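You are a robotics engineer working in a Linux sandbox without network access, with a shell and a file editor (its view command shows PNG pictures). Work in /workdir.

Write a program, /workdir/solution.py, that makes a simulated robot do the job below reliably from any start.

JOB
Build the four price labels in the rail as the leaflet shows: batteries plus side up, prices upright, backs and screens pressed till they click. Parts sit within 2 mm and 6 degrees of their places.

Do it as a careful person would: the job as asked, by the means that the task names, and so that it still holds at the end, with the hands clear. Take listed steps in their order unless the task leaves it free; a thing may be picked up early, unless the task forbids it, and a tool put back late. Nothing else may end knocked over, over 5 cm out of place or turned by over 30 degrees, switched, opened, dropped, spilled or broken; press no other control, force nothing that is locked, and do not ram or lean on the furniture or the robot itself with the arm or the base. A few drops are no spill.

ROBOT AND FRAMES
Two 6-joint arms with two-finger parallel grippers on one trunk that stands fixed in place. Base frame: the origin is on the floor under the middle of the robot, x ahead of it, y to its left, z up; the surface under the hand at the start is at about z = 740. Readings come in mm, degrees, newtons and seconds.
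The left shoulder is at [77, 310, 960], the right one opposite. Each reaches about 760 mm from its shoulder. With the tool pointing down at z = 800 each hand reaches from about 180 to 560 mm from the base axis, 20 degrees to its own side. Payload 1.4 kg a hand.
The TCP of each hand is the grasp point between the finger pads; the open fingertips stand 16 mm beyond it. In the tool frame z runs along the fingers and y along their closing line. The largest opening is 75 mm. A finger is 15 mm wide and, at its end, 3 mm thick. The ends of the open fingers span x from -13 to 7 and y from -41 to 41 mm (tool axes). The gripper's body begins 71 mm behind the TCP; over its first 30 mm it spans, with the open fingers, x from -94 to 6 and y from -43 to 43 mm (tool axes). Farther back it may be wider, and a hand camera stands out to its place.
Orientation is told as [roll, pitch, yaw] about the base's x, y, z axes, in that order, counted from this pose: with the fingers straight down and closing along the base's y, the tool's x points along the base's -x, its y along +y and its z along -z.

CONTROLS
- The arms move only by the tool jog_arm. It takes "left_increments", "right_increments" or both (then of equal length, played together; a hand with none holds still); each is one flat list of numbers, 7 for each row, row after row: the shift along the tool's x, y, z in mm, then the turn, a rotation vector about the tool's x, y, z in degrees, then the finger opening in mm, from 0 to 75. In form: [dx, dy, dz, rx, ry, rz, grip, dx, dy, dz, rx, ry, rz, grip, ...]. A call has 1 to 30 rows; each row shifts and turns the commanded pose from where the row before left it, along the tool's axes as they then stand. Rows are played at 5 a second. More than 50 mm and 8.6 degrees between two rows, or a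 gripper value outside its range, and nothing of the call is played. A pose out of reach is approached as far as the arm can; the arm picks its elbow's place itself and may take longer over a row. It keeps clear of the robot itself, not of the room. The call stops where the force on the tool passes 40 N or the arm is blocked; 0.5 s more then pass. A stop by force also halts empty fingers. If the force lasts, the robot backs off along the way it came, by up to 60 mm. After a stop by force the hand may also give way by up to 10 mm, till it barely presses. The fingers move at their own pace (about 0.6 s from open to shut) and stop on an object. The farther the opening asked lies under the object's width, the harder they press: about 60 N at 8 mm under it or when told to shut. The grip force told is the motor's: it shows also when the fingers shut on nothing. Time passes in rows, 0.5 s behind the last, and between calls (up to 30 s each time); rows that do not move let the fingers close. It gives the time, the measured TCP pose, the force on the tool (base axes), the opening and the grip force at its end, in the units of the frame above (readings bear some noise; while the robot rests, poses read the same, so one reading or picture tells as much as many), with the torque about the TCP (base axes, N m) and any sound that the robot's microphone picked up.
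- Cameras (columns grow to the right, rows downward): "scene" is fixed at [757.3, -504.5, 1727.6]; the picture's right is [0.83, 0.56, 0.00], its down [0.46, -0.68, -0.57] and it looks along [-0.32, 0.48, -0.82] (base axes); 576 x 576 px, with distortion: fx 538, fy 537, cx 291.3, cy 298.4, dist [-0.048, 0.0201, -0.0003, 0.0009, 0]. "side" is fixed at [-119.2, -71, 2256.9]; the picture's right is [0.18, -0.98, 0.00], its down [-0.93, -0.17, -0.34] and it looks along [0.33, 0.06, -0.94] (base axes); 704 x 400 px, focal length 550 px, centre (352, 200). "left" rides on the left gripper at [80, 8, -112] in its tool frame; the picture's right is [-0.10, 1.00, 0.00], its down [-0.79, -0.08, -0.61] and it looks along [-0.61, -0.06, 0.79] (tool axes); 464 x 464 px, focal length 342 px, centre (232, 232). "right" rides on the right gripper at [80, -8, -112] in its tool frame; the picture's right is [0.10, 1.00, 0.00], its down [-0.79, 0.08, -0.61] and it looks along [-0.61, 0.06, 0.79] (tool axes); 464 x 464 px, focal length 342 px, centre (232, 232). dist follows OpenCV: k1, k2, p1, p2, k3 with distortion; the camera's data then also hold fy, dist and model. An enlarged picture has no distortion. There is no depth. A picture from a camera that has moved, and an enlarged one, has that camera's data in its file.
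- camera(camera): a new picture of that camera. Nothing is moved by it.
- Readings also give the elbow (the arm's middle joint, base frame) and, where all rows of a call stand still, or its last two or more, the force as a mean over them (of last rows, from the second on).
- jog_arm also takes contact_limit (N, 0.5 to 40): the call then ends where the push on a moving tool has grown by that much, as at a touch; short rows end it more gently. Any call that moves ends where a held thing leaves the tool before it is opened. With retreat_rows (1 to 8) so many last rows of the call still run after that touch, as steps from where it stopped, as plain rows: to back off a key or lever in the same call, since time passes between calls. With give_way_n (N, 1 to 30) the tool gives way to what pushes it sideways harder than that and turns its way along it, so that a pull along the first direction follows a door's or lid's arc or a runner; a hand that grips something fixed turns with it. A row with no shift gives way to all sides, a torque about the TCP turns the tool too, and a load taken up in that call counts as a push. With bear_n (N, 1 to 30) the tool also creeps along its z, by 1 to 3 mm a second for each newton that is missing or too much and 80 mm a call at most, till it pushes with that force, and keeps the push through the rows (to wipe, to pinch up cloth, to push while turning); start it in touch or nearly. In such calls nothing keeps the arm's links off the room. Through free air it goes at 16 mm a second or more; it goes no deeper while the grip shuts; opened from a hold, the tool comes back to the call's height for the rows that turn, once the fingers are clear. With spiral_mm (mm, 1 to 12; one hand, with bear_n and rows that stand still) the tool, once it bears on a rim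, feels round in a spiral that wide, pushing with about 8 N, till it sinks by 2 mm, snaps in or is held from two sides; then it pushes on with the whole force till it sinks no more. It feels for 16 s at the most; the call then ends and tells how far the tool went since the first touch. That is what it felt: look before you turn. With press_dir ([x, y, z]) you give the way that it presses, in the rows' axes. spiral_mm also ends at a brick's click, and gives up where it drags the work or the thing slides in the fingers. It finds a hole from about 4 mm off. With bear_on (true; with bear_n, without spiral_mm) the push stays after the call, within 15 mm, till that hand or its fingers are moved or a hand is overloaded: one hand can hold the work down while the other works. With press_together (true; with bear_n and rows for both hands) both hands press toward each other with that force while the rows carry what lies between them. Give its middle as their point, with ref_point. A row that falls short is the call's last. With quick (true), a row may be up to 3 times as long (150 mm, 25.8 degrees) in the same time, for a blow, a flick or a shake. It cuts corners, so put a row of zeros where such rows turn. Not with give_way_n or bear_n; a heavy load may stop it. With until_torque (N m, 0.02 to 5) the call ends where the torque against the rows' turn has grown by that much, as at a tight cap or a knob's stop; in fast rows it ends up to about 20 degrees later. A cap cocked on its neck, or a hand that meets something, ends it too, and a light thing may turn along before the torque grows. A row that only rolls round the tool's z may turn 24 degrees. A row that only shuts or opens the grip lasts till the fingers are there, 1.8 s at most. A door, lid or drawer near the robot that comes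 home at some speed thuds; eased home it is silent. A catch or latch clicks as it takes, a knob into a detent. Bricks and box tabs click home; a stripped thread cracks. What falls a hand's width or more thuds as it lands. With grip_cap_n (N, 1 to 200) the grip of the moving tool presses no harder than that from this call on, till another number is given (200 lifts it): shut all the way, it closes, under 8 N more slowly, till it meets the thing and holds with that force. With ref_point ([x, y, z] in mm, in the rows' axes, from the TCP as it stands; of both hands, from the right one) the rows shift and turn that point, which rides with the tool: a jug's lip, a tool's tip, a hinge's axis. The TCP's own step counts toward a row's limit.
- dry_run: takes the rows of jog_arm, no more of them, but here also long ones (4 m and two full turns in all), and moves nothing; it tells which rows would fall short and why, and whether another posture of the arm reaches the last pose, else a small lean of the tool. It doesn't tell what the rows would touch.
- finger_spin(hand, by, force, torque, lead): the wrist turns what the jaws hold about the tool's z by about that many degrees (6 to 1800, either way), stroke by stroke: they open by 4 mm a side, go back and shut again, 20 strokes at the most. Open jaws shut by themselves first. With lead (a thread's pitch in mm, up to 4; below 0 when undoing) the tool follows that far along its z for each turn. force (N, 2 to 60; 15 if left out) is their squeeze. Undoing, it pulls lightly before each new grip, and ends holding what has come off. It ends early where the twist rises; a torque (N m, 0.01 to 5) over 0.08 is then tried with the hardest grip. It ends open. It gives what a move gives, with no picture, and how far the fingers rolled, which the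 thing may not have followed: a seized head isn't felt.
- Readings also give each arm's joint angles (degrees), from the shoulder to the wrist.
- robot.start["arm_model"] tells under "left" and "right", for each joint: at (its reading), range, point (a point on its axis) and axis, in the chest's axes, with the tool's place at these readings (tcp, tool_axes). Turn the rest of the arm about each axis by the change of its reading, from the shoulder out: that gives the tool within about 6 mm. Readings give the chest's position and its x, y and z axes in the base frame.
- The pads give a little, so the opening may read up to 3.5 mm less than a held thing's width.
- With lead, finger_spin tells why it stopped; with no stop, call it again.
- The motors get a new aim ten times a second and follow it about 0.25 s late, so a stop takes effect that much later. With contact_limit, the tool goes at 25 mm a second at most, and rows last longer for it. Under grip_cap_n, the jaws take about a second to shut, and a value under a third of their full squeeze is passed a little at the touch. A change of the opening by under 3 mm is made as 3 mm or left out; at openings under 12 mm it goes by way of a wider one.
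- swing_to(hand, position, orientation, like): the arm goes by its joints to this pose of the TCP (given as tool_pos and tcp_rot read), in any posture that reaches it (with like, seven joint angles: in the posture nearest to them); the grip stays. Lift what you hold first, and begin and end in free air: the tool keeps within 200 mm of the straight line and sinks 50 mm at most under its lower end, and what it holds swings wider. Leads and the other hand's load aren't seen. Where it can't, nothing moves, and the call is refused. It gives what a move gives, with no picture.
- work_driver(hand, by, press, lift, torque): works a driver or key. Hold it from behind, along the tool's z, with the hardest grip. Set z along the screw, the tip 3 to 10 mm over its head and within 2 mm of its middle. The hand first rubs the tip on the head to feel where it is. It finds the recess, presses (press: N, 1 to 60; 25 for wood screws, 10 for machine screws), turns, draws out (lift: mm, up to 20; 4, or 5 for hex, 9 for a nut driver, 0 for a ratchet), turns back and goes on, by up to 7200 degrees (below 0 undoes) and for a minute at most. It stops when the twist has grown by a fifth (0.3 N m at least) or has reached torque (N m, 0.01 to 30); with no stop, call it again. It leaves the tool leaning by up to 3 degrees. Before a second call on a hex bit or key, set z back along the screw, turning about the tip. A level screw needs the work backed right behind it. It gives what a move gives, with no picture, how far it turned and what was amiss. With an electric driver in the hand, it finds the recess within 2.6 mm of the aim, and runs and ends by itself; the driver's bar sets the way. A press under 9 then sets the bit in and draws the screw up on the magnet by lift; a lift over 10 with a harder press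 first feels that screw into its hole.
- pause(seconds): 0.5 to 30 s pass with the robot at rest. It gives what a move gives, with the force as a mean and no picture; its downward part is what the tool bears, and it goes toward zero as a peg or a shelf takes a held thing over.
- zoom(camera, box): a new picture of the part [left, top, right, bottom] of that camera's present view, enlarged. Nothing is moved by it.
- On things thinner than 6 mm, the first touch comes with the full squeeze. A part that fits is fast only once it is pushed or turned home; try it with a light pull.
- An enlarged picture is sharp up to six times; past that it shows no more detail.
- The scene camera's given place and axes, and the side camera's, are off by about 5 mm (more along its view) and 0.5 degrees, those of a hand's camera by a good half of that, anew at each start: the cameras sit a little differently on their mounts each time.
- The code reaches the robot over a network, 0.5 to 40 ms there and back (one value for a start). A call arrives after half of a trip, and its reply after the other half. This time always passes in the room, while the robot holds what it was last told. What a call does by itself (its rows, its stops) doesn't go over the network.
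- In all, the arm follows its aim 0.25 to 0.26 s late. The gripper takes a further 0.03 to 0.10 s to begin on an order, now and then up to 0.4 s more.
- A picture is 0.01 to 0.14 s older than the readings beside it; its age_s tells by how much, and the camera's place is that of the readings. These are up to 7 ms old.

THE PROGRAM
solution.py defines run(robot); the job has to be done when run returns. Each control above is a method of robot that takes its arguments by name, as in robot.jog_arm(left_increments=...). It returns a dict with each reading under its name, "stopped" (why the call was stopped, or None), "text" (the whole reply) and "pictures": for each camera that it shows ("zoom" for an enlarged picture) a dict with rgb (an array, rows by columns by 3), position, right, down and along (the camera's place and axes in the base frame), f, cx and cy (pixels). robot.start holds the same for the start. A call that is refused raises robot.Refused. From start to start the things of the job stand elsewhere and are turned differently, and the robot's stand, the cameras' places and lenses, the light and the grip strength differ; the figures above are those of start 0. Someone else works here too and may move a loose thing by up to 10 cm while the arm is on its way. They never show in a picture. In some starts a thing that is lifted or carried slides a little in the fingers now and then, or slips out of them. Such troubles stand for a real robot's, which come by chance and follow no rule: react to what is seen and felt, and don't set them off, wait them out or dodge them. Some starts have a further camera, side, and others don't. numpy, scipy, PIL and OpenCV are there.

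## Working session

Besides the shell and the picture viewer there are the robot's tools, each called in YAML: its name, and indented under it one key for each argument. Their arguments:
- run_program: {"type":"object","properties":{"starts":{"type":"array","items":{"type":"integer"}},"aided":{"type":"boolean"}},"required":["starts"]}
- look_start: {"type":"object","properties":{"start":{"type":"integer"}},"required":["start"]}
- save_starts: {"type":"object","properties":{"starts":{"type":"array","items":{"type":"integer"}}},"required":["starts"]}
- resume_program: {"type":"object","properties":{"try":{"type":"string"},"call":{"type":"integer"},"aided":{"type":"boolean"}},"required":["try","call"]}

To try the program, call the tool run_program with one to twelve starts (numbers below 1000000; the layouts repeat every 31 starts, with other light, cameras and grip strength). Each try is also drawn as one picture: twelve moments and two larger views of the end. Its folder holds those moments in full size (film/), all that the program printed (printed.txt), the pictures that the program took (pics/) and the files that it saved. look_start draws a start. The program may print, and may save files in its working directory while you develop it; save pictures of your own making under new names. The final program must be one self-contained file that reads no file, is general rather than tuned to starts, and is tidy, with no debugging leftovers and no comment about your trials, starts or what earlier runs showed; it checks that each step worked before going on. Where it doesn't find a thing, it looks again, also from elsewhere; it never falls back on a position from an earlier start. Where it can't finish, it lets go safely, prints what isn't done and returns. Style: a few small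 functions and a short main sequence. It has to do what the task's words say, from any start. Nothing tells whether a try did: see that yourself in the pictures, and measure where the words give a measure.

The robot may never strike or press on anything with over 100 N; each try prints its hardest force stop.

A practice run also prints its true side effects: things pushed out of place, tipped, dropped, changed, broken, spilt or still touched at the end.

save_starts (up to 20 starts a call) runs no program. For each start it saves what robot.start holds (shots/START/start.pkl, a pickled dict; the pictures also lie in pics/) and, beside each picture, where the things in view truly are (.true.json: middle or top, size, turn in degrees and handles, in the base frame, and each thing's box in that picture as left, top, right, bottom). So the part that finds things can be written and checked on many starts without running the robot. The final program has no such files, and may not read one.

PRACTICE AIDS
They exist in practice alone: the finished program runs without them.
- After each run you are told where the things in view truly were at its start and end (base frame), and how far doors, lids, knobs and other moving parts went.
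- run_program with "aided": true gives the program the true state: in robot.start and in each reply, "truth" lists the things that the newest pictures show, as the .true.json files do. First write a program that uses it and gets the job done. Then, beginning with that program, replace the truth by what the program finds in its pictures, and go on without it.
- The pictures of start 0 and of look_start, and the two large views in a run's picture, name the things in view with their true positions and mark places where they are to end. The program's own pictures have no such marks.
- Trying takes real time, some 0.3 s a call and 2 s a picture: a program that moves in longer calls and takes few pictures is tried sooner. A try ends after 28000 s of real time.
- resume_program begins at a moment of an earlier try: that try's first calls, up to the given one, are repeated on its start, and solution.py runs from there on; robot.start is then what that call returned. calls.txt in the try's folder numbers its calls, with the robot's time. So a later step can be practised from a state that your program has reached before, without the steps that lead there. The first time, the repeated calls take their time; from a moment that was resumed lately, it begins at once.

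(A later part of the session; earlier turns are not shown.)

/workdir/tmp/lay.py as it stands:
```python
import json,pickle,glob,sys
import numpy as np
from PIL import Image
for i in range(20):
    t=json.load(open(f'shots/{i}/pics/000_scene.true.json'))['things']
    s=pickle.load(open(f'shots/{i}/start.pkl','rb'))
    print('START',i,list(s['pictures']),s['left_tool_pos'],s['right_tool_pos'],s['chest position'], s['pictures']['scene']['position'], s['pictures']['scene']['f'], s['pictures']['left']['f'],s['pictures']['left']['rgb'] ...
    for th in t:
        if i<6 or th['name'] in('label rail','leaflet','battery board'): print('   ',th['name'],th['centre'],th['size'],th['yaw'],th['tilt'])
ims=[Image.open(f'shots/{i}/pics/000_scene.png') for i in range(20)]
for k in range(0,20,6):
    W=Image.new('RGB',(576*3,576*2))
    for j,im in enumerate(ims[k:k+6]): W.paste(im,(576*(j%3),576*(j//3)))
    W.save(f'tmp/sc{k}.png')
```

```bash
cd /workdir; cat > solution.py <<'E'
import numpy as np
def run(robot):
    print(robot.start.keys())
    for cam,box in [('side',[270,20,450,160]),('side',[275,30,360,100]),('side',[320,45,400,110]),('side',[360,50,440,115]),('side',[275,85,345,140]),('side',[320,90,390,150]),('side',[365,95,440,155]),
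                    ('side',[265,140,415,220]),('left',[70,20,170,110]),('left',[270,85,360,175]),('left',[200,210,320,320]),('left',[0,170,130,290]),('right',[60,20,180,150]),('right',[195,130,330,280]),('right',[195,280,330,400])]:
        r=robot.zoom(camera=cam,box=box)
        p=r['pictures']['zoom']
        print(cam,box,p['rgb'].shape,{k:v for k,v in p.items() if k!='rgb'},r.get('time'))
    print(r['text'])
    print(r.keys())
E
```

```text
(no output)
```

run_program:
  starts: [0]
  aided: true

```text
start 0: the program ran to its end; ended at 0 s after 15 calls; force stops 0; side effects: none; picture: runs/003_start0/film.png
truly, at the start (base frame, mm): label rail middle [418.0, 57.0, 751.0], turned 87.0 degrees; coin battery middle [527.0, 159.0, 759.0], turned -96.0 degrees; coin battery middle [520.0, 99.0, 759.0], turned -96.0 degrees; coin battery middle [514.0, 39.0, 759.0], turned -96.0 degrees; coin battery middle [508.0, -20.0, 759.0], turned -96.0 degrees; green label back middle [339.0, 515.0, 751.0], turned 3.0 degrees; green label screen middle [590.0, -199.0, 746.0], turned -173.0 degrees; white label back middle [596.0, 484.0, 751.0], turned -120.0 degrees; white label screen middle [331.0, -222.0, 746.0], turned 10.0 degrees; red label back middle [261.0, 327.0, 751.0], turned 90.0 degrees; red label screen middle [197.0, -284.0, 746.0], turned -62.0 degrees; yellow label back middle [498.0, 431.0, 751.0], turned 129.0 degrees; yellow label screen middle [450.0, -437.0, 746.0], turned 150.0 degrees; battery board middle [517.0, 69.0, 748.0], turned -96.0 degrees; leaflet middle [686.0, 74.0, 873.0], turned -91.0 degrees
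truly, at the end (base frame, mm): label rail middle [418.0, 57.0, 751.0], turned 87.0 degrees; coin battery middle [527.0, 159.0, 759.0], turned -96.0 degrees; coin battery middle [520.0, 99.0, 759.0], turned -96.0 degrees; coin battery middle [514.0, 39.0, 759.0], turned -96.0 degrees; coin battery middle [508.0, -20.0, 759.0], turned -96.0 degrees; green label back middle [339.0, 515.0, 751.0], turned 3.0 degrees; green label screen middle [590.0, -199.0, 746.0], turned -173.0 degrees; white label back middle [596.0, 484.0, 751.0], turned -120.0 degrees; white label screen middle [331.0, -222.0, 746.0], turned 10.0 degrees; red label back middle [261.0, 327.0, 751.0], turned 90.0 degrees; red label screen middle [197.0, -284.0, 746.0], turned -62.0 degrees; yellow label back middle [498.0, 431.0, 751.0], turned 129.0 degrees; yellow label screen middle [450.0, -437.0, 746.0], turned 150.0 degrees; battery board middle [517.0, 69.0, 748.0], turned -96.0 degrees; leaflet middle [686.0, 74.0, 873.0], turned -91.0 degrees
]), 'along': array([ 0.3307,  0.0622, -0.9417]), 'f': 3663.3, 'cx': 15.3, 'cy': 700.0, 'age_s': 0.102} None
side [265, 140, 415, 220] (400, 704, 3) {'position': array([-119.2,  -71. , 2256.9]), 'right': array([ 0.1848, -0.9828,  0.    ]), 'down': array([-0.9255, -0.174 , -0.3365]), 'along': array([ 0.3307,  0.0622, -0.9417]), 'f': 2579.0, 'cx': 408.3, 'cy': 293.9, 'age_s': 0.098} None
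left [70, 20, 170, 110] (464, 464, 3) {'position': array([ 191.6,  453. , 1109.7]), 'right': array([0.0908, 0.9958, 0.0016]), 'down': array([ 0.7919, -0.0731,  0.6064]), 'along': array([ 0.6039, -0.0537, -0.7953]), 'f': 1589.1, 'cx': 751.7, 'cy': 1006.9, 'age_s': 0.096} None
left [270, 85, 360, 175] (464, 464, 3) {'position': array([ 191.6,  453. , 1109.7]), 'right': array([0.0908, 0.9958, 0.0016]), 'down': array([ 0.7919, -0.0731,  0.6064]), 'along': array([ 0.6039, -0.0537, -0.7953]), 'f': 1765.7, 'cx': -195.9, 'cy': 757.9, 'age_s': 0.116} None
left [200, 210, 320, 320] (464, 464, 3) {'position': array([ 191.6,  453. , 1109.7]), 'right': array([0.0908, 0.9958, 0.0016]), 'down': array([ 0.7919, -0.0731,  0.6064]), 'along': array([ 0.6039, -0.0537, -0.7953]), 'f': 1324.2, 'cx': 123.7, 'cy': 104.4, 'age_s': 0.112} None
left [0, 170, 130, 290] (464, 464, 3) {'position': array([ 191.6,  453. , 1109.7]), 'right': array([0.0908, 0.9958, 0.0016]), 'down': array([ 0.7919, -0.0731,  0.6063]), 'along': array([ 0.6039, -0.0537, -0.7953]), 'f': 1222.4, 'cx': 828.1, 'cy': 239.1, 'age_s': 0.099} None
right [60, 20, 180, 150] (464, 464, 3) {'position': array([ 228.2, -132.7, 1069.7]), 'right': array([-1.084e-01,  9.942e-01, -2.000e-04]), 'down': array([0.7828, 0.0855, 0.6163]), 'along': array([ 0.6127,  0.0666, -0.7875]), 'f': 1222.4, 'cx': 631.8, 'cy': 756.7, 'age_s': 0.085} None
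right [195, 130, 330, 280] (464, 464, 3) {'position': array([ 228.2, -132.7, 1069.7]), 'right': array([-1.084e-01,  9.942e-01, -2.000e-04]), 'down': array([0.7828, 0.0855, 0.6163]), 'along': array([ 0.6127,  0.0666, -0.7875]), 'f': 1059.4, 'cx': 137.7, 'cy': 315.5, 'age_s': 0.105} None
right [195, 280, 330, 400] (464, 464, 3) {'position': array([ 228.2, -132.7, 1069.7]), 'right': array([-1.084e-01,  9.942e-01, -2.000e-04]), 'down': array([0.7828, 0.0855, 0.6163]), 'along': array([ 0.6127,  0.0666, -0.7875]), 'f': 1177.1, 'cx': 127.2, 'cy': -139.2, 'age_s': 0.092} None
3.44 times; it has an f, cx and cy of its own
dict_keys(['stopped', 'text', '3.44 times; it has an f, cx and cy of its own', 'truth', 'pictures'])
```

```bash
cd /workdir; ls -R runs/003_start0; cat runs/003_start0/calls.txt; cat > tmp/mont.py <<'E'
import sys
from PIL import Image, ImageDraw
def mont(files,out,cols,scale=1.0):
    ims=[Image.open(f).convert('RGB') for f in files]
    if scale!=1: ims=[i.resize((int(i.width*scale),int(i.height*scale)),Image.LANCZOS) for i in ims]
    w=max(i.width for i in ims);h=max(i.height for i in ims)
    rows=(len(ims)+cols-1)//cols
    W=Image.new('RGB',(w*cols,h*rows))
    for j,im in enumerate(ims):
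        W.paste(im,(w*(j%cols),h*(j//cols)))
        ImageDraw.Draw(W).text((w*(j%cols)+3,h*(j//cols)+3),files[j].split('/')[-1],fill=(255,255,0))
    W.save(out)
if __name__=='__main__':
    mont(sys.argv[4:],sys.argv[1],int(sys.argv[2]),float(sys.argv[3]))
E
python3 tmp/mont.py tmp/m.png 2 1 $(ls runs/003_start0/pics/*zoom*.png | head -8); python3 tmp/mont.py tmp/m2.png 4 1 $(ls runs/003_start0/pics/*zoom*.png | tail -7)
```

```text
runs/003_start0:
calls.txt
film
film.png
pics
printed.txt
solution.py

runs/003_start0/film:
00_0s.png
01_0s.png
02_0s.png
03_0s.png
04_0s.png
05_0s.png
06_0s.png
07_0s.png
08_0s.png
09_0s.png
10_0s.png
11_0s.png

runs/003_start0/pics:
000_left.json
000_left.png
000_right.json
000_right.png
000_scene.json
000_scene.png
000_side.json
000_side.png
001_zoom.json
001_zoom.png
002_zoom.json
002_zoom.png
003_zoom.json
003_zoom.png
004_zoom.json
004_zoom.png
005_zoom.json
005_zoom.png
006_zoom.json
006_zoom.png
007_zoom.json
007_zoom.png
008_zoom.json
008_zoom.png
009_zoom.json
009_zoom.png
010_zoom.json
010_zoom.png
011_zoom.json
011_zoom.png
012_zoom.json
012_zoom.png
013_zoom.json
013_zoom.png
014_zoom.json
014_zoom.png
015_zoom.json
015_zoom.png
1 0.1 s zoom
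2 0.1 s zoom
3 0.1 s zoom
4 0.1 s zoom
5 0.2 s zoom
6 0.2 s zoom
7 0.2 s zoom
8 0.2 s zoom
9 0.2 s zoom
10 0.3 s zoom
11 0.3 s zoom
12 0.3 s zoom
13 0.3 s zoom
14 0.4 s zoom
15 0.4 s zoom
```

View /workdir/tmp/m.png

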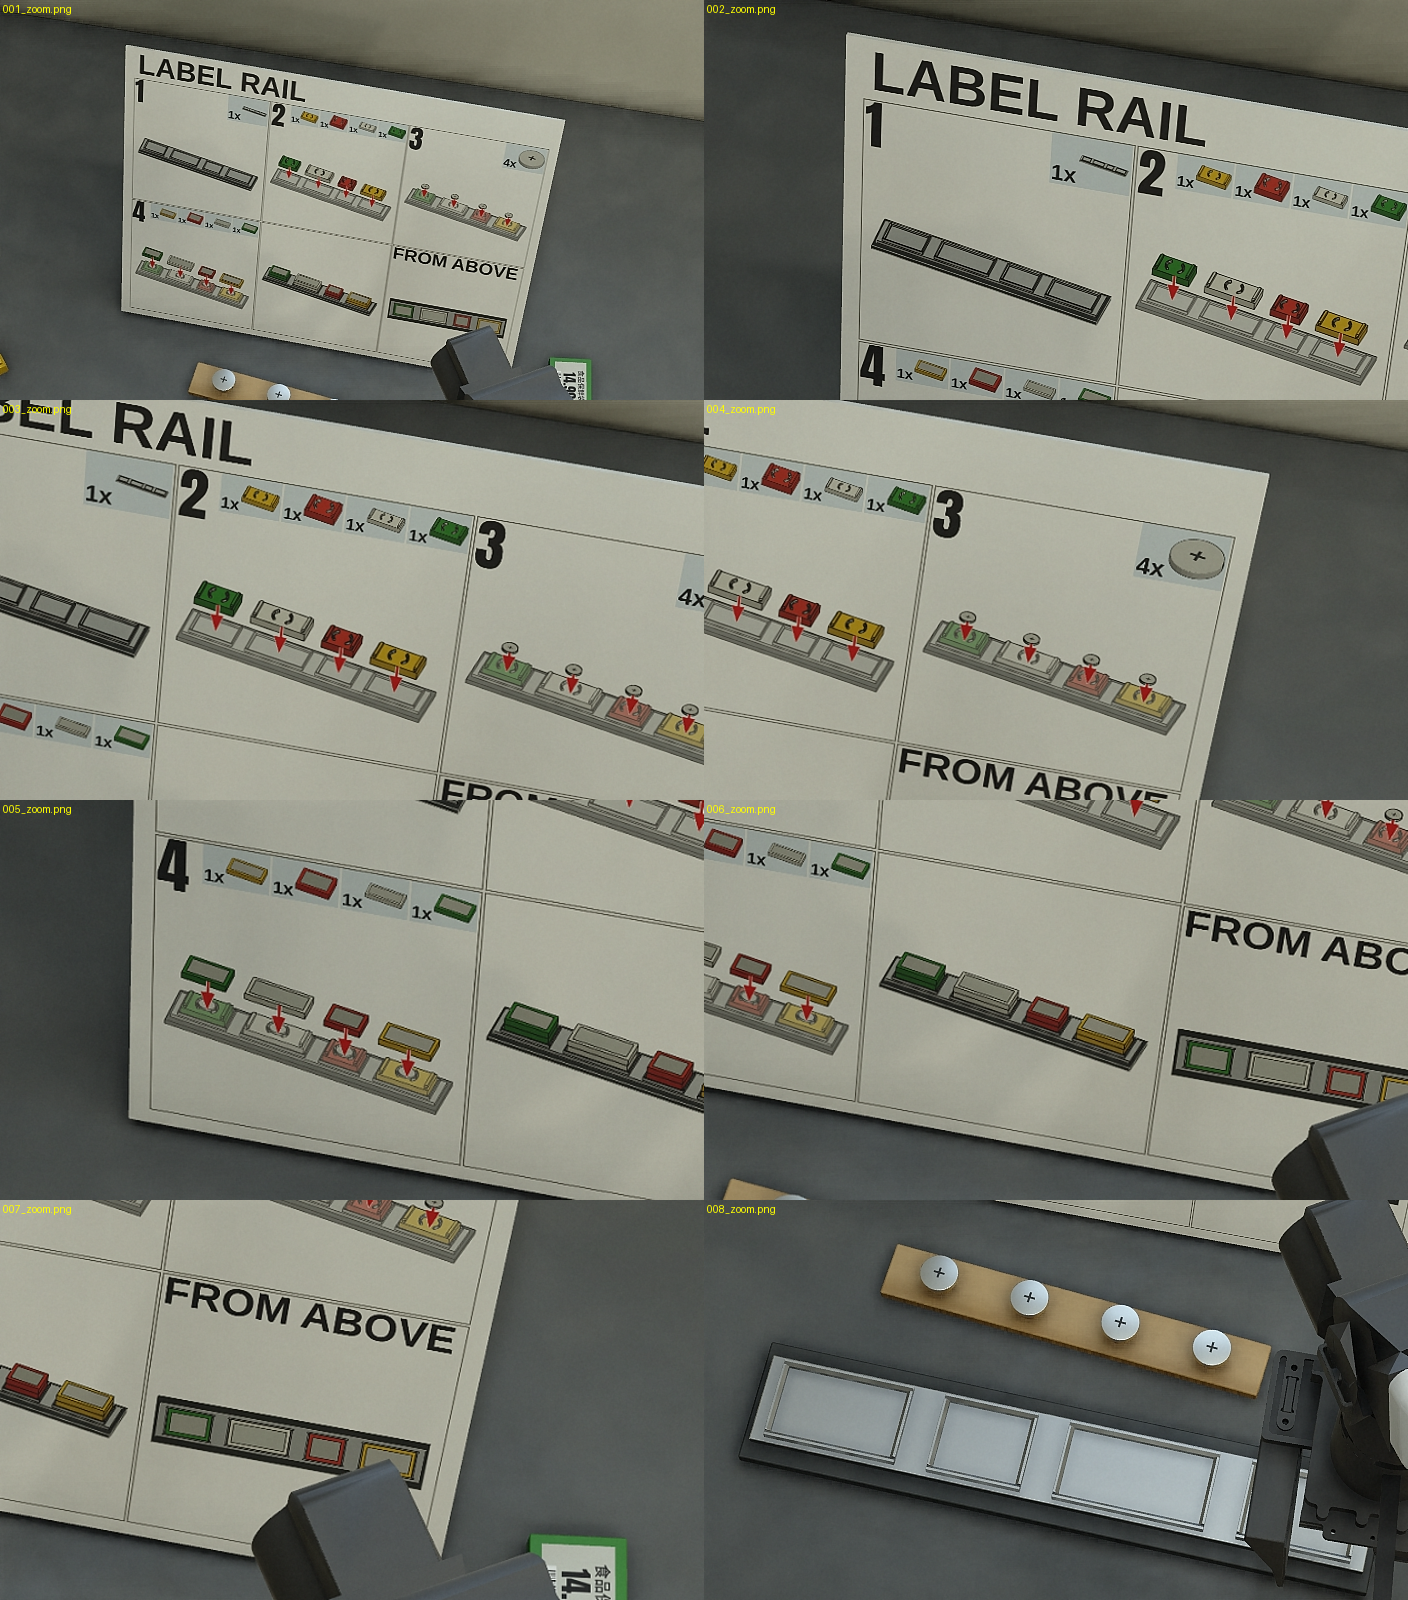

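View /workdir/tmp/m2.png

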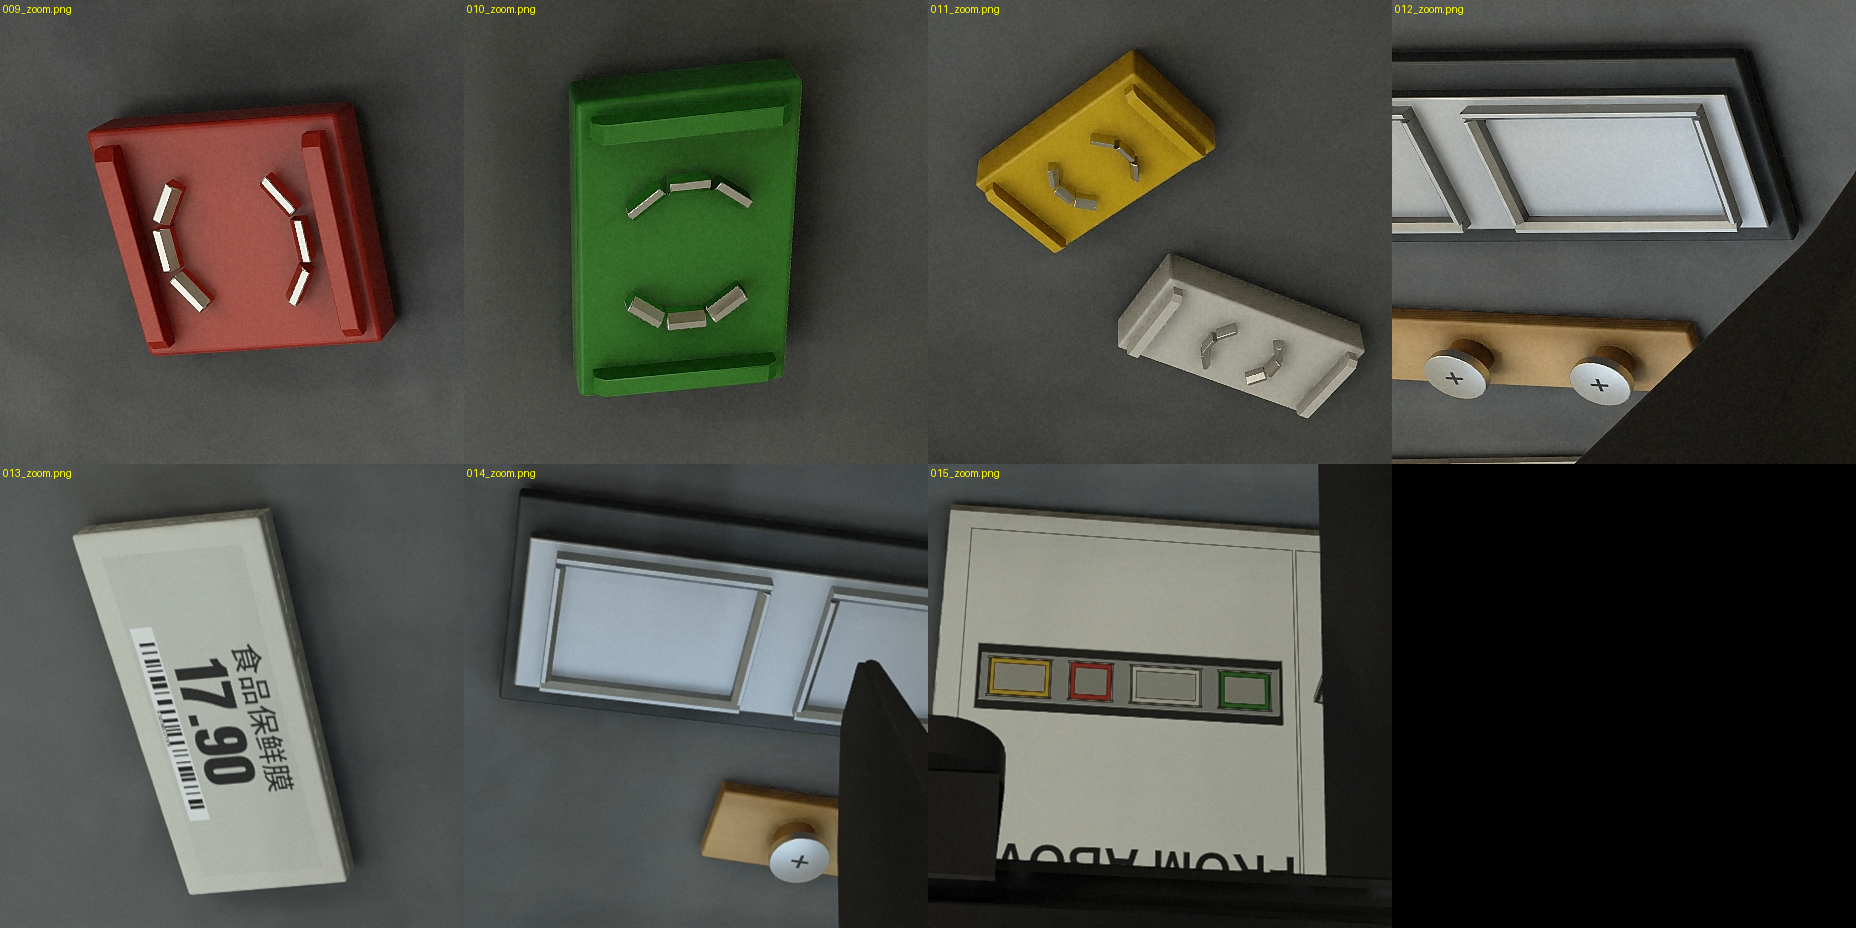

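```bash
cd /workdir; cat > tmp/lay2.py <<'E'
import json,pickle,glob,sys
import numpy as np
from PIL import Image, ImageDraw
def things(i):
    d={}
    for f in glob.glob(f'shots/{i}/pics/*.true.json'):
        for t in json.load(open(f))['things']:
            d[(t['name'],tuple(t['centre']))]=t
    return list(d.values())
if __name__=='__main__':
  S=0.33
  W=Image.new('RGB',(int(1400*S)*4,int(900*S)*8),'white')
  D=ImageDraw.Draw(W)
  for i in range(32):
    s=pickle.load(open(f'shots/{i}/start.pkl','rb'))
    T=things(i)
    ox=(i%4)*int(1400*S);oy=(i//4)*int(900*S)
    P=lambda x,y:(ox+(700-y)*S,oy+(880-x)*S)
    D.rectangle([ox,oy,ox+1400*S,oy+900*S],outline='black')
    D.text((ox+3,oy+3),str(i),fill='black')
    for sy in (300,-300):
        x,y=P(60,sy);D.ellipse([x-4,y-4,x+4,y+4],fill='blue')
        D.arc([x-580*S,y-580*S,x+580*S,y+580*S],230,310,fill='lightblue')
    r=[t for t in T if t['name']=='label rail'][0]
    lf=[t for t in T if t['name']=='leaflet']
    print(i,len(T),list(s['pictures'])[3:],'rail',r['centre'],r['yaw'],'leaf',[(l['centre'],l['yaw']) for l in lf],s['pictures']['scene']['position'],s['pictures']['scene']['f'],[t['name'] for t in T if t['tilt']], {t['name'] for t in T if 'label' not in t['name'] and 'battery' not in t['name'] and 'leaflet'!=t['name']})
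    for t in T:
        c=np.array(t['centre'][:2]);a=np.radians(t['yaw']);u=np.array([np.cos(a),np.sin(a)]);v=np.array([-u[1],u[0]])
        pts=[P(*(c+u*t['size'][0]/2*p+v*t['size'][1]/2*q)) for p,q in((1,1),(1,-1),(-1,-1),(-1,1))]
        col=t['name'].split()[0]; col={'green':'green','red':'red','yellow':'orange','white':'gray'}.get(col,'black')
        D.polygon(pts,outline=col,fill=col if 'back' in t['name'] else None)
        if 'screen' in t['name'] or 'rail' in t['name']: D.line([P(*c),P(*(c+v*45))],fill=col)
  W.save('tmp/lay.png')
E
python3 tmp/lay2.py
```

```text
0 15 ['side'] rail [418.0, 57.0, 751.0] 87.0 leaf [([686.0, 74.0, 873.0], -91.0)] [ 757.3 -504.5 1727.6] 538.0 [] set()
1 15 ['side'] rail [421.0, -58.0, 751.0] -90.0 leaf [([696.0, -60.0, 873.0], -82.0)] [   70.9 -1184.9  1569.7] 743.7 [] set()
2 15 ['side'] rail [421.0, 92.0, 751.0] -90.0 leaf [([698.0, 90.0, 873.0], -81.0)] [ 603.  -586.4 2002.2] 743.7 [] set()
3 14 ['side'] rail [471.0, -58.0, 751.0] -90.0 leaf [] [ 779.4 -676.9 1467.7] 584.6 [] set()
4 14 ['side'] rail [307.0, -14.0, 751.0] 107.0 leaf [] [ 760.1 -516.4 1684.6] 524.4 [] set()
5 14 ['side'] rail [471.0, -108.0, 751.0] -90.0 leaf [] [ 492.6 -915.6 1451.1] 620.8 [] set()
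6 15 ['side'] rail [382.0, 69.0, 751.0] 88.0 leaf [([677.0, 111.0, 873.0], -83.0)] [  578.6 -1071.7  1652.4] 743.7 [] set()
7 15 ['side'] rail [420.0, 54.0, 751.0] -89.0 leaf [([714.0, 157.0, 873.0], -96.0)] [  18.     6.8 1482.8] 253.1 [] set()
8 15 ['side'] rail [469.0, 97.0, 751.0] -92.0 leaf [([736.0, 109.0, 873.0], -97.0)] [ 615.5 -561.1 1651.5] 586.1 [] set()
9 16 ['side'] rail [411.0, 17.0, 751.0] -84.0 leaf [] [ -41.7 -808.6 1948.8] 692.8 ['end cap'] {'end cap', 'food bag refill'}
10 15 ['side'] rail [345.0, -68.0, 751.0] -68.0 leaf [([647.0, -14.0, 873.0], -90.0)] [  633.4 -1224.8  1564.5] 724.4 [] set()
11 15 ['side'] rail [429.0, 171.0, 751.0] -87.0 leaf [([681.0, 80.0, 873.0], -92.0)] [  21.7   12.3 1486.9] 301.6 [] set()
12 16 ['side'] rail [415.0, 43.0, 751.0] -91.0 leaf [([695.0, 6.0, 873.0], -91.0)] [ 710.3 -661.7 1504.5] 522.1 ['end cap'] {'end cap'}
13 15 ['side'] rail [415.0, 41.0, 751.0] -92.0 leaf [([698.0, 64.0, 873.0], -86.0)] [ 689.6  509.2 1710.6] 558.6 [] set()
14 14 ['side'] rail [418.0, -84.0, 751.0] -86.0 leaf [] [ 668.2 -956.5 1768.9] 743.7 [] set()
15 15 ['side'] rail [471.0, -58.0, 751.0] -90.0 leaf [([746.0, -45.0, 873.0], -90.0)] [ 843.8 -647.2 1429.3] 533.5 [] set()
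16 14 ['side'] rail [401.0, 36.0, 751.0] 79.0 leaf [] [ 842.1 -322.7 1664.7] 461.1 [] set()
17 14 ['side'] rail [474.0, -102.0, 751.0] -90.0 leaf [] [ 200.4 -948.5 1911. ] 703.8 [] set()
18 14 ['side'] rail [475.0, -36.0, 751.0] -91.0 leaf [] [ 735.7 -684.5 1492. ] 511.2 [] set()
19 14 ['side'] rail [406.0, -84.0, 751.0] -86.0 leaf [] [  94.3 -761.5 1376.7] 523.2 [] set()
20 15 ['side'] rail [428.0, 73.0, 751.0] -92.0 leaf [([732.0, 17.0, 873.0], -75.0)] [  220.9 -1091.8  1639.4] 743.7 [] set()
21 15 ['side'] rail [421.0, -8.0, 751.0] -90.0 leaf [([718.0, 41.0, 873.0], -74.0)] [ 801.5 -419.2 1659.7] 634.6 [] set()
22 15 ['side'] rail [432.0, 69.0, 751.0] -90.0 leaf [([719.0, 17.0, 873.0], -109.0)] [  349.8 -1124.2  1263.2] 743.7 [] set()
23 14 ['side'] rail [422.0, 33.0, 751.0] -89.0 leaf [] [ 327.4  268.7 1856. ] 560.5 [] set()
24 14 ['side'] rail [451.0, -102.0, 751.0] 98.0 leaf [] [ 788.8 -761.8 1521. ] 551.2 [] set()
25 14 ['side'] rail [471.0, -8.0, 751.0] -90.0 leaf [] [ 112.6 -851.7 1441.4] 603.8 [] set()
26 14 ['side'] rail [421.0, -58.0, 751.0] -90.0 leaf [] [ 552.  -834.7 1488.7] 560.0 [] set()
27 14 ['side'] rail [288.0, 14.0, 751.0] 90.0 leaf [] [  622.8 -1099.5  1573.8] 743.7 [] set()
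28 15 ['side'] rail [406.0, 97.0, 751.0] -83.0 leaf [([696.0, 118.0, 873.0], -92.0)] [ 805.6 -357.7 1589.4] 529.2 [] set()
29 14 ['side'] rail [466.0, -13.0, 751.0] -92.0 leaf [] [ 709.1  502.3 1713.4] 494.9 [] set()
30 14 ['side'] rail [430.0, -75.0, 751.0] -89.0 leaf [] [  611.9 -1215.2  1571.6] 736.8 [] set()
31 14 ['side'] rail [418.0, 57.0, 751.0] 87.0 leaf [] [ 791.7 -406.7 1766.6] 547.3 [] set()
```

View /workdir/tmp/lay.png

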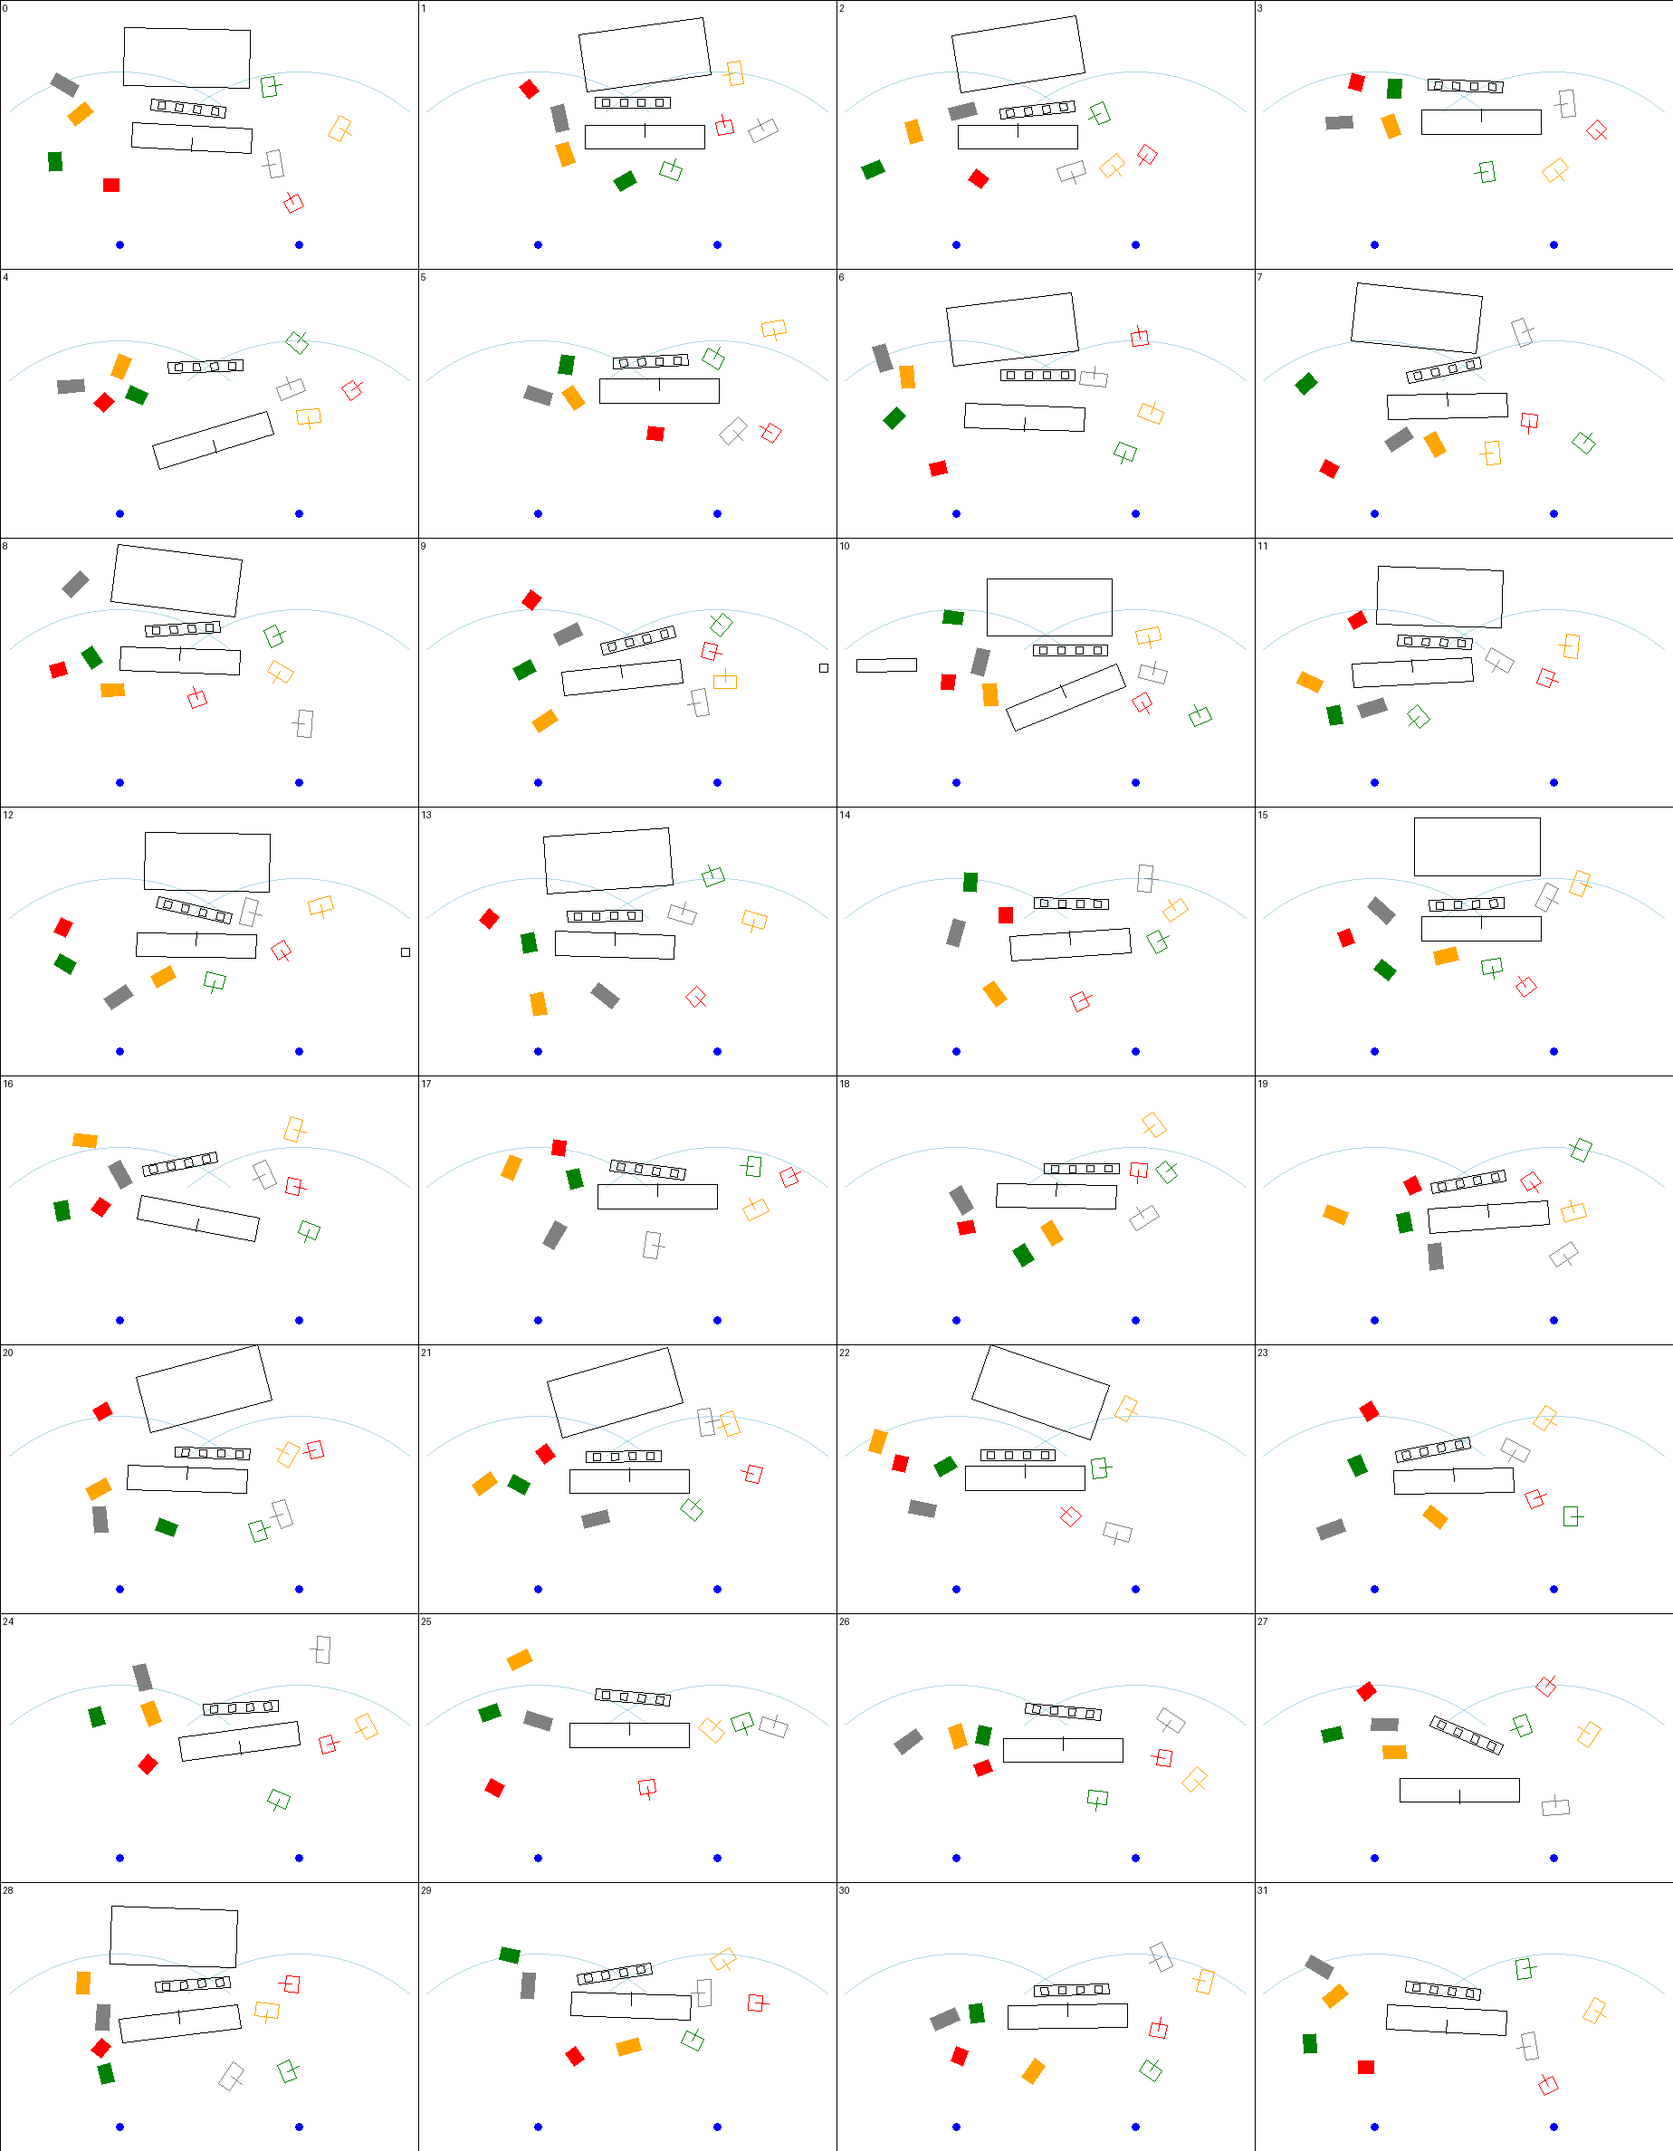

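```bash
cd /workdir; cat > solution.py <<'E'
import numpy as np, os, sys, time
def run(robot):
    print(os.getcwd(), os.path.exists('/workdir/tmp/lay.py'), sys.version, os.cpu_count())
    print([a for a in dir(robot) if not a.startswith('__')])
    def show(r,tag):
        print(tag,r['time'],r['left_tool_pos'],r['left_tcp_rot'],r['left_contact_force'],r['left_joint angles'],r['stopped'],list(r.get('pictures',{})))
    show(robot.start,'start')
    r=robot.jog_arm(left_increments=[0,0,40,0,0,0,75]*3)
    print(r['text'])
    show(r,'down120')
    for i in range(2):
        r=robot.jog_arm(left_increments=[0,0,0,0,0,0,75]); show(r,'zero')
    r=robot.pause(seconds=1); show(r,'pause')
    for ax in range(3):
        for sgn in (1,-1):
            for i in range(6):
                row=[0]*6+[75]; row[ax]=sgn*1.0
                r=robot.jog_arm(left_increments=row); show(r,f'ax{ax} {sgn}')
    r=robot.dry_run(left_increments=[-500,0,0,0,0,0,75]); print(r['text'])
    r=robot.swing_to(hand='left',position=[400,300,860],orientation=[0,0,-60]); print(r['text']); show(r,'swing')
    r=robot.jog_arm(left_increments=[0,0,0,0,0,0,75]); show(r,'zero')
    r=robot.jog_arm(left_increments=[0,0,0,0,0,0,0]); show(r,'shut'); print(r['text'])
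    r=robot.camera(camera='left'); print(r['text'])
E
```

```text
(no output)
```

run_program:
  starts: [0]
  aided: true

```text
start 0: the program ran to its end; ended at 33 s after 45 calls; force stops 0; side effects: none; picture: runs/004_start0/film.png
truly, at the start (base frame, mm): label rail middle [418.0, 57.0, 751.0], turned 87.0 degrees; coin battery middle [527.0, 159.0, 759.0], turned -96.0 degrees; coin battery middle [520.0, 99.0, 759.0], turned -96.0 degrees; coin battery middle [514.0, 39.0, 759.0], turned -96.0 degrees; coin battery middle [508.0, -20.0, 759.0], turned -96.0 degrees; green label back middle [339.0, 515.0, 751.0], turned 3.0 degrees; green label screen middle [590.0, -199.0, 746.0], turned -173.0 degrees; white label back middle [596.0, 484.0, 751.0], turned -120.0 degrees; white label screen middle [331.0, -222.0, 746.0], turned 10.0 degrees; red label back middle [261.0, 327.0, 751.0], turned 90.0 degrees; red label screen middle [197.0, -284.0, 746.0], turned -62.0 degrees; yellow label back middle [498.0, 431.0, 751.0], turned 129.0 degrees; yellow label screen middle [450.0, -437.0, 746.0], turned 150.0 degrees; battery board middle [517.0, 69.0, 748.0], turned -96.0 degrees; leaflet middle [686.0, 74.0, 873.0], turned -91.0 degrees
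truly, at the end (base frame, mm): label rail middle [418.0, 57.0, 751.0], turned 87.0 degrees; coin battery middle [527.0, 159.0, 759.0], turned -96.0 degrees; coin battery middle [520.0, 99.0, 759.0], turned -96.0 degrees; coin battery middle [514.0, 39.0, 759.0], turned -96.0 degrees; coin battery middle [508.0, -20.0, 759.0], turned -96.0 degrees; green label back middle [339.0, 515.0, 751.0], turned 3.0 degrees; green label screen middle [590.0, -199.0, 746.0], turned -173.0 degrees; white label back middle [596.0, 484.0, 751.0], turned -120.0 degrees; white label screen middle [331.0, -222.0, 746.0], turned 10.0 degrees; red label back middle [261.0, 327.0, 751.0], turned 90.0 degrees; red label screen middle [197.0, -284.0, 746.0], turned -62.0 degrees; yellow label back middle [498.0, 431.0, 751.0], turned 129.0 degrees; yellow label screen middle [450.0, -437.0, 746.0], turned 150.0 degrees; battery board middle [517.0, 69.0, 748.0], turned -96.0 degrees; leaflet middle [686.0, 74.0, 873.0], turned -91.0 degrees
-0.4, 0.4, 1.1] [-30.2, 9.5, 0.0, 118.1, 52.4, 90.3, -30.0] None []
ax2 -1 28.6 [269.8, 448.7, 878.3] [0.2, 0.2, 0.2] [0.3, 0.3, 0.6] [-30.2, 9.5, 0.0, 118.1, 52.4, 90.3, -30.0] None []
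ax2 -1 29.3 [269.7, 448.6, 878.3] [0.2, 0.2, 0.2] [-1.3, -0.4, 0.8] [-30.2, 9.5, 0.0, 118.1, 52.5, 90.3, -30.0] None []
ax2 -1 30.0 [269.7, 448.6, 878.3] [0.2, 0.2, 0.2] [-0.5, -0.3, -1.1] [-30.2, 9.5, 0.0, 118.1, 52.5, 90.3, -30.0] None []
left hand would fall short: row 1 (row 1: joint 4 at its end (1 is at the shoulder); short by 267.0 mm and 0.0 degrees; no clear posture reaches the last pose from here)
time: 31.2
left_tool_pos: [395.8, 298.9, 861.0]
left_tcp_rot: [0.4, -0.4, -57.5]
left_contact_force: [-6.2, 0.6, -0.5]
left_wrist_torque: [0.06, -0.06, 0.04]
left_finger_gap: 75.0
left_finger_force: 0.1
left_joint angles: [6.0, 24.0, 0.0, 103.0, 52.5, 89.9, -51.5]
left_elbow: [187.0, 286.9, 1201.1]
right_tool_pos: [309.0, -125.3, 959.1]
right_tcp_rot: [0.0, -0.3, 0.6]
right_contact_force: [-0.1, -0.2, 0.6]
right_wrist_torque: [0.01, -0.01, 0.02]
right_finger_gap: 75.0
right_finger_force: 0.1
right_joint angles: [30.9, 15.1, 0.0, 92.2, 72.5, 90.2, 30.4]
right_elbow: [135.9, -254.1, 1215.1]
chest position: [0.0, -0.1, 959.9]
chest axes: [[1.0, -0.0001, 0.0], [0.0001, 1.0, 0.0001], [0.0, -0.0001, 1.0]]
swing 31.2 [395.8, 298.9, 861.0] [0.4, -0.4, -57.5] [-6.2, 0.6, -0.5] [6.0, 24.0, 0.0, 103.0, 52.5, 89.9, -51.5] None []
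zero 31.9 [397.9, 299.1, 861.5] [0.5, -0.4, -59.5] [-7.2, 0.4, -1.4] [6.1, 24.0, 0.0, 102.8, 52.5, 89.9, -53.4] None []
shut 33.0 [398.0, 299.4, 861.5] [0.4, -0.5, -59.6] [-6.8, 0.1, -1.2] [6.1, 24.1, 0.0, 102.8, 52.6, 89.9, -53.5] None []
time: 33.0
left_tool_pos: [398.0, 299.4, 861.5]
left_tcp_rot: [0.4, -0.5, -59.6]
left_contact_force: [-6.8, 0.1, -1.2]
left_mean force: [-6.86, 0.37, -0.22]
left_wrist_torque: [0.01, -0.07, 0.06]
left_finger_gap: 0.0
left_finger_force: 40.0
left_joint angles: [6.1, 24.1, 0.0, 102.8, 52.6, 89.9, -53.5]
left_elbow: [186.8, 286.0, 1201.1]
right_tool_pos: [308.9, -125.2, 959.1]
right_tcp_rot: [0.0, -0.3, 0.6]
right_contact_force: [1.4, 0.5, 0.3]
right_mean force: [0.09, 0.0, 0.13]
right_wrist_torque: [0.0, -0.02, 0.0]
right_finger_gap: 75.0
right_finger_force: 0.1
right_joint angles: [31.0, 15.1, 0.0, 92.2, 72.5, 90.2, 30.4]
right_elbow: [135.9, -254.1, 1215.1]
left joints allow a turn about the tool's z of: [60.0, -180.0]
chest position: [0.0, 0.0, 959.9]
chest axes: [[1.0, 0.0, 0.0], [0.0, 1.0, 0.0], [0.0, 0.0, 1.0]]
taken
```

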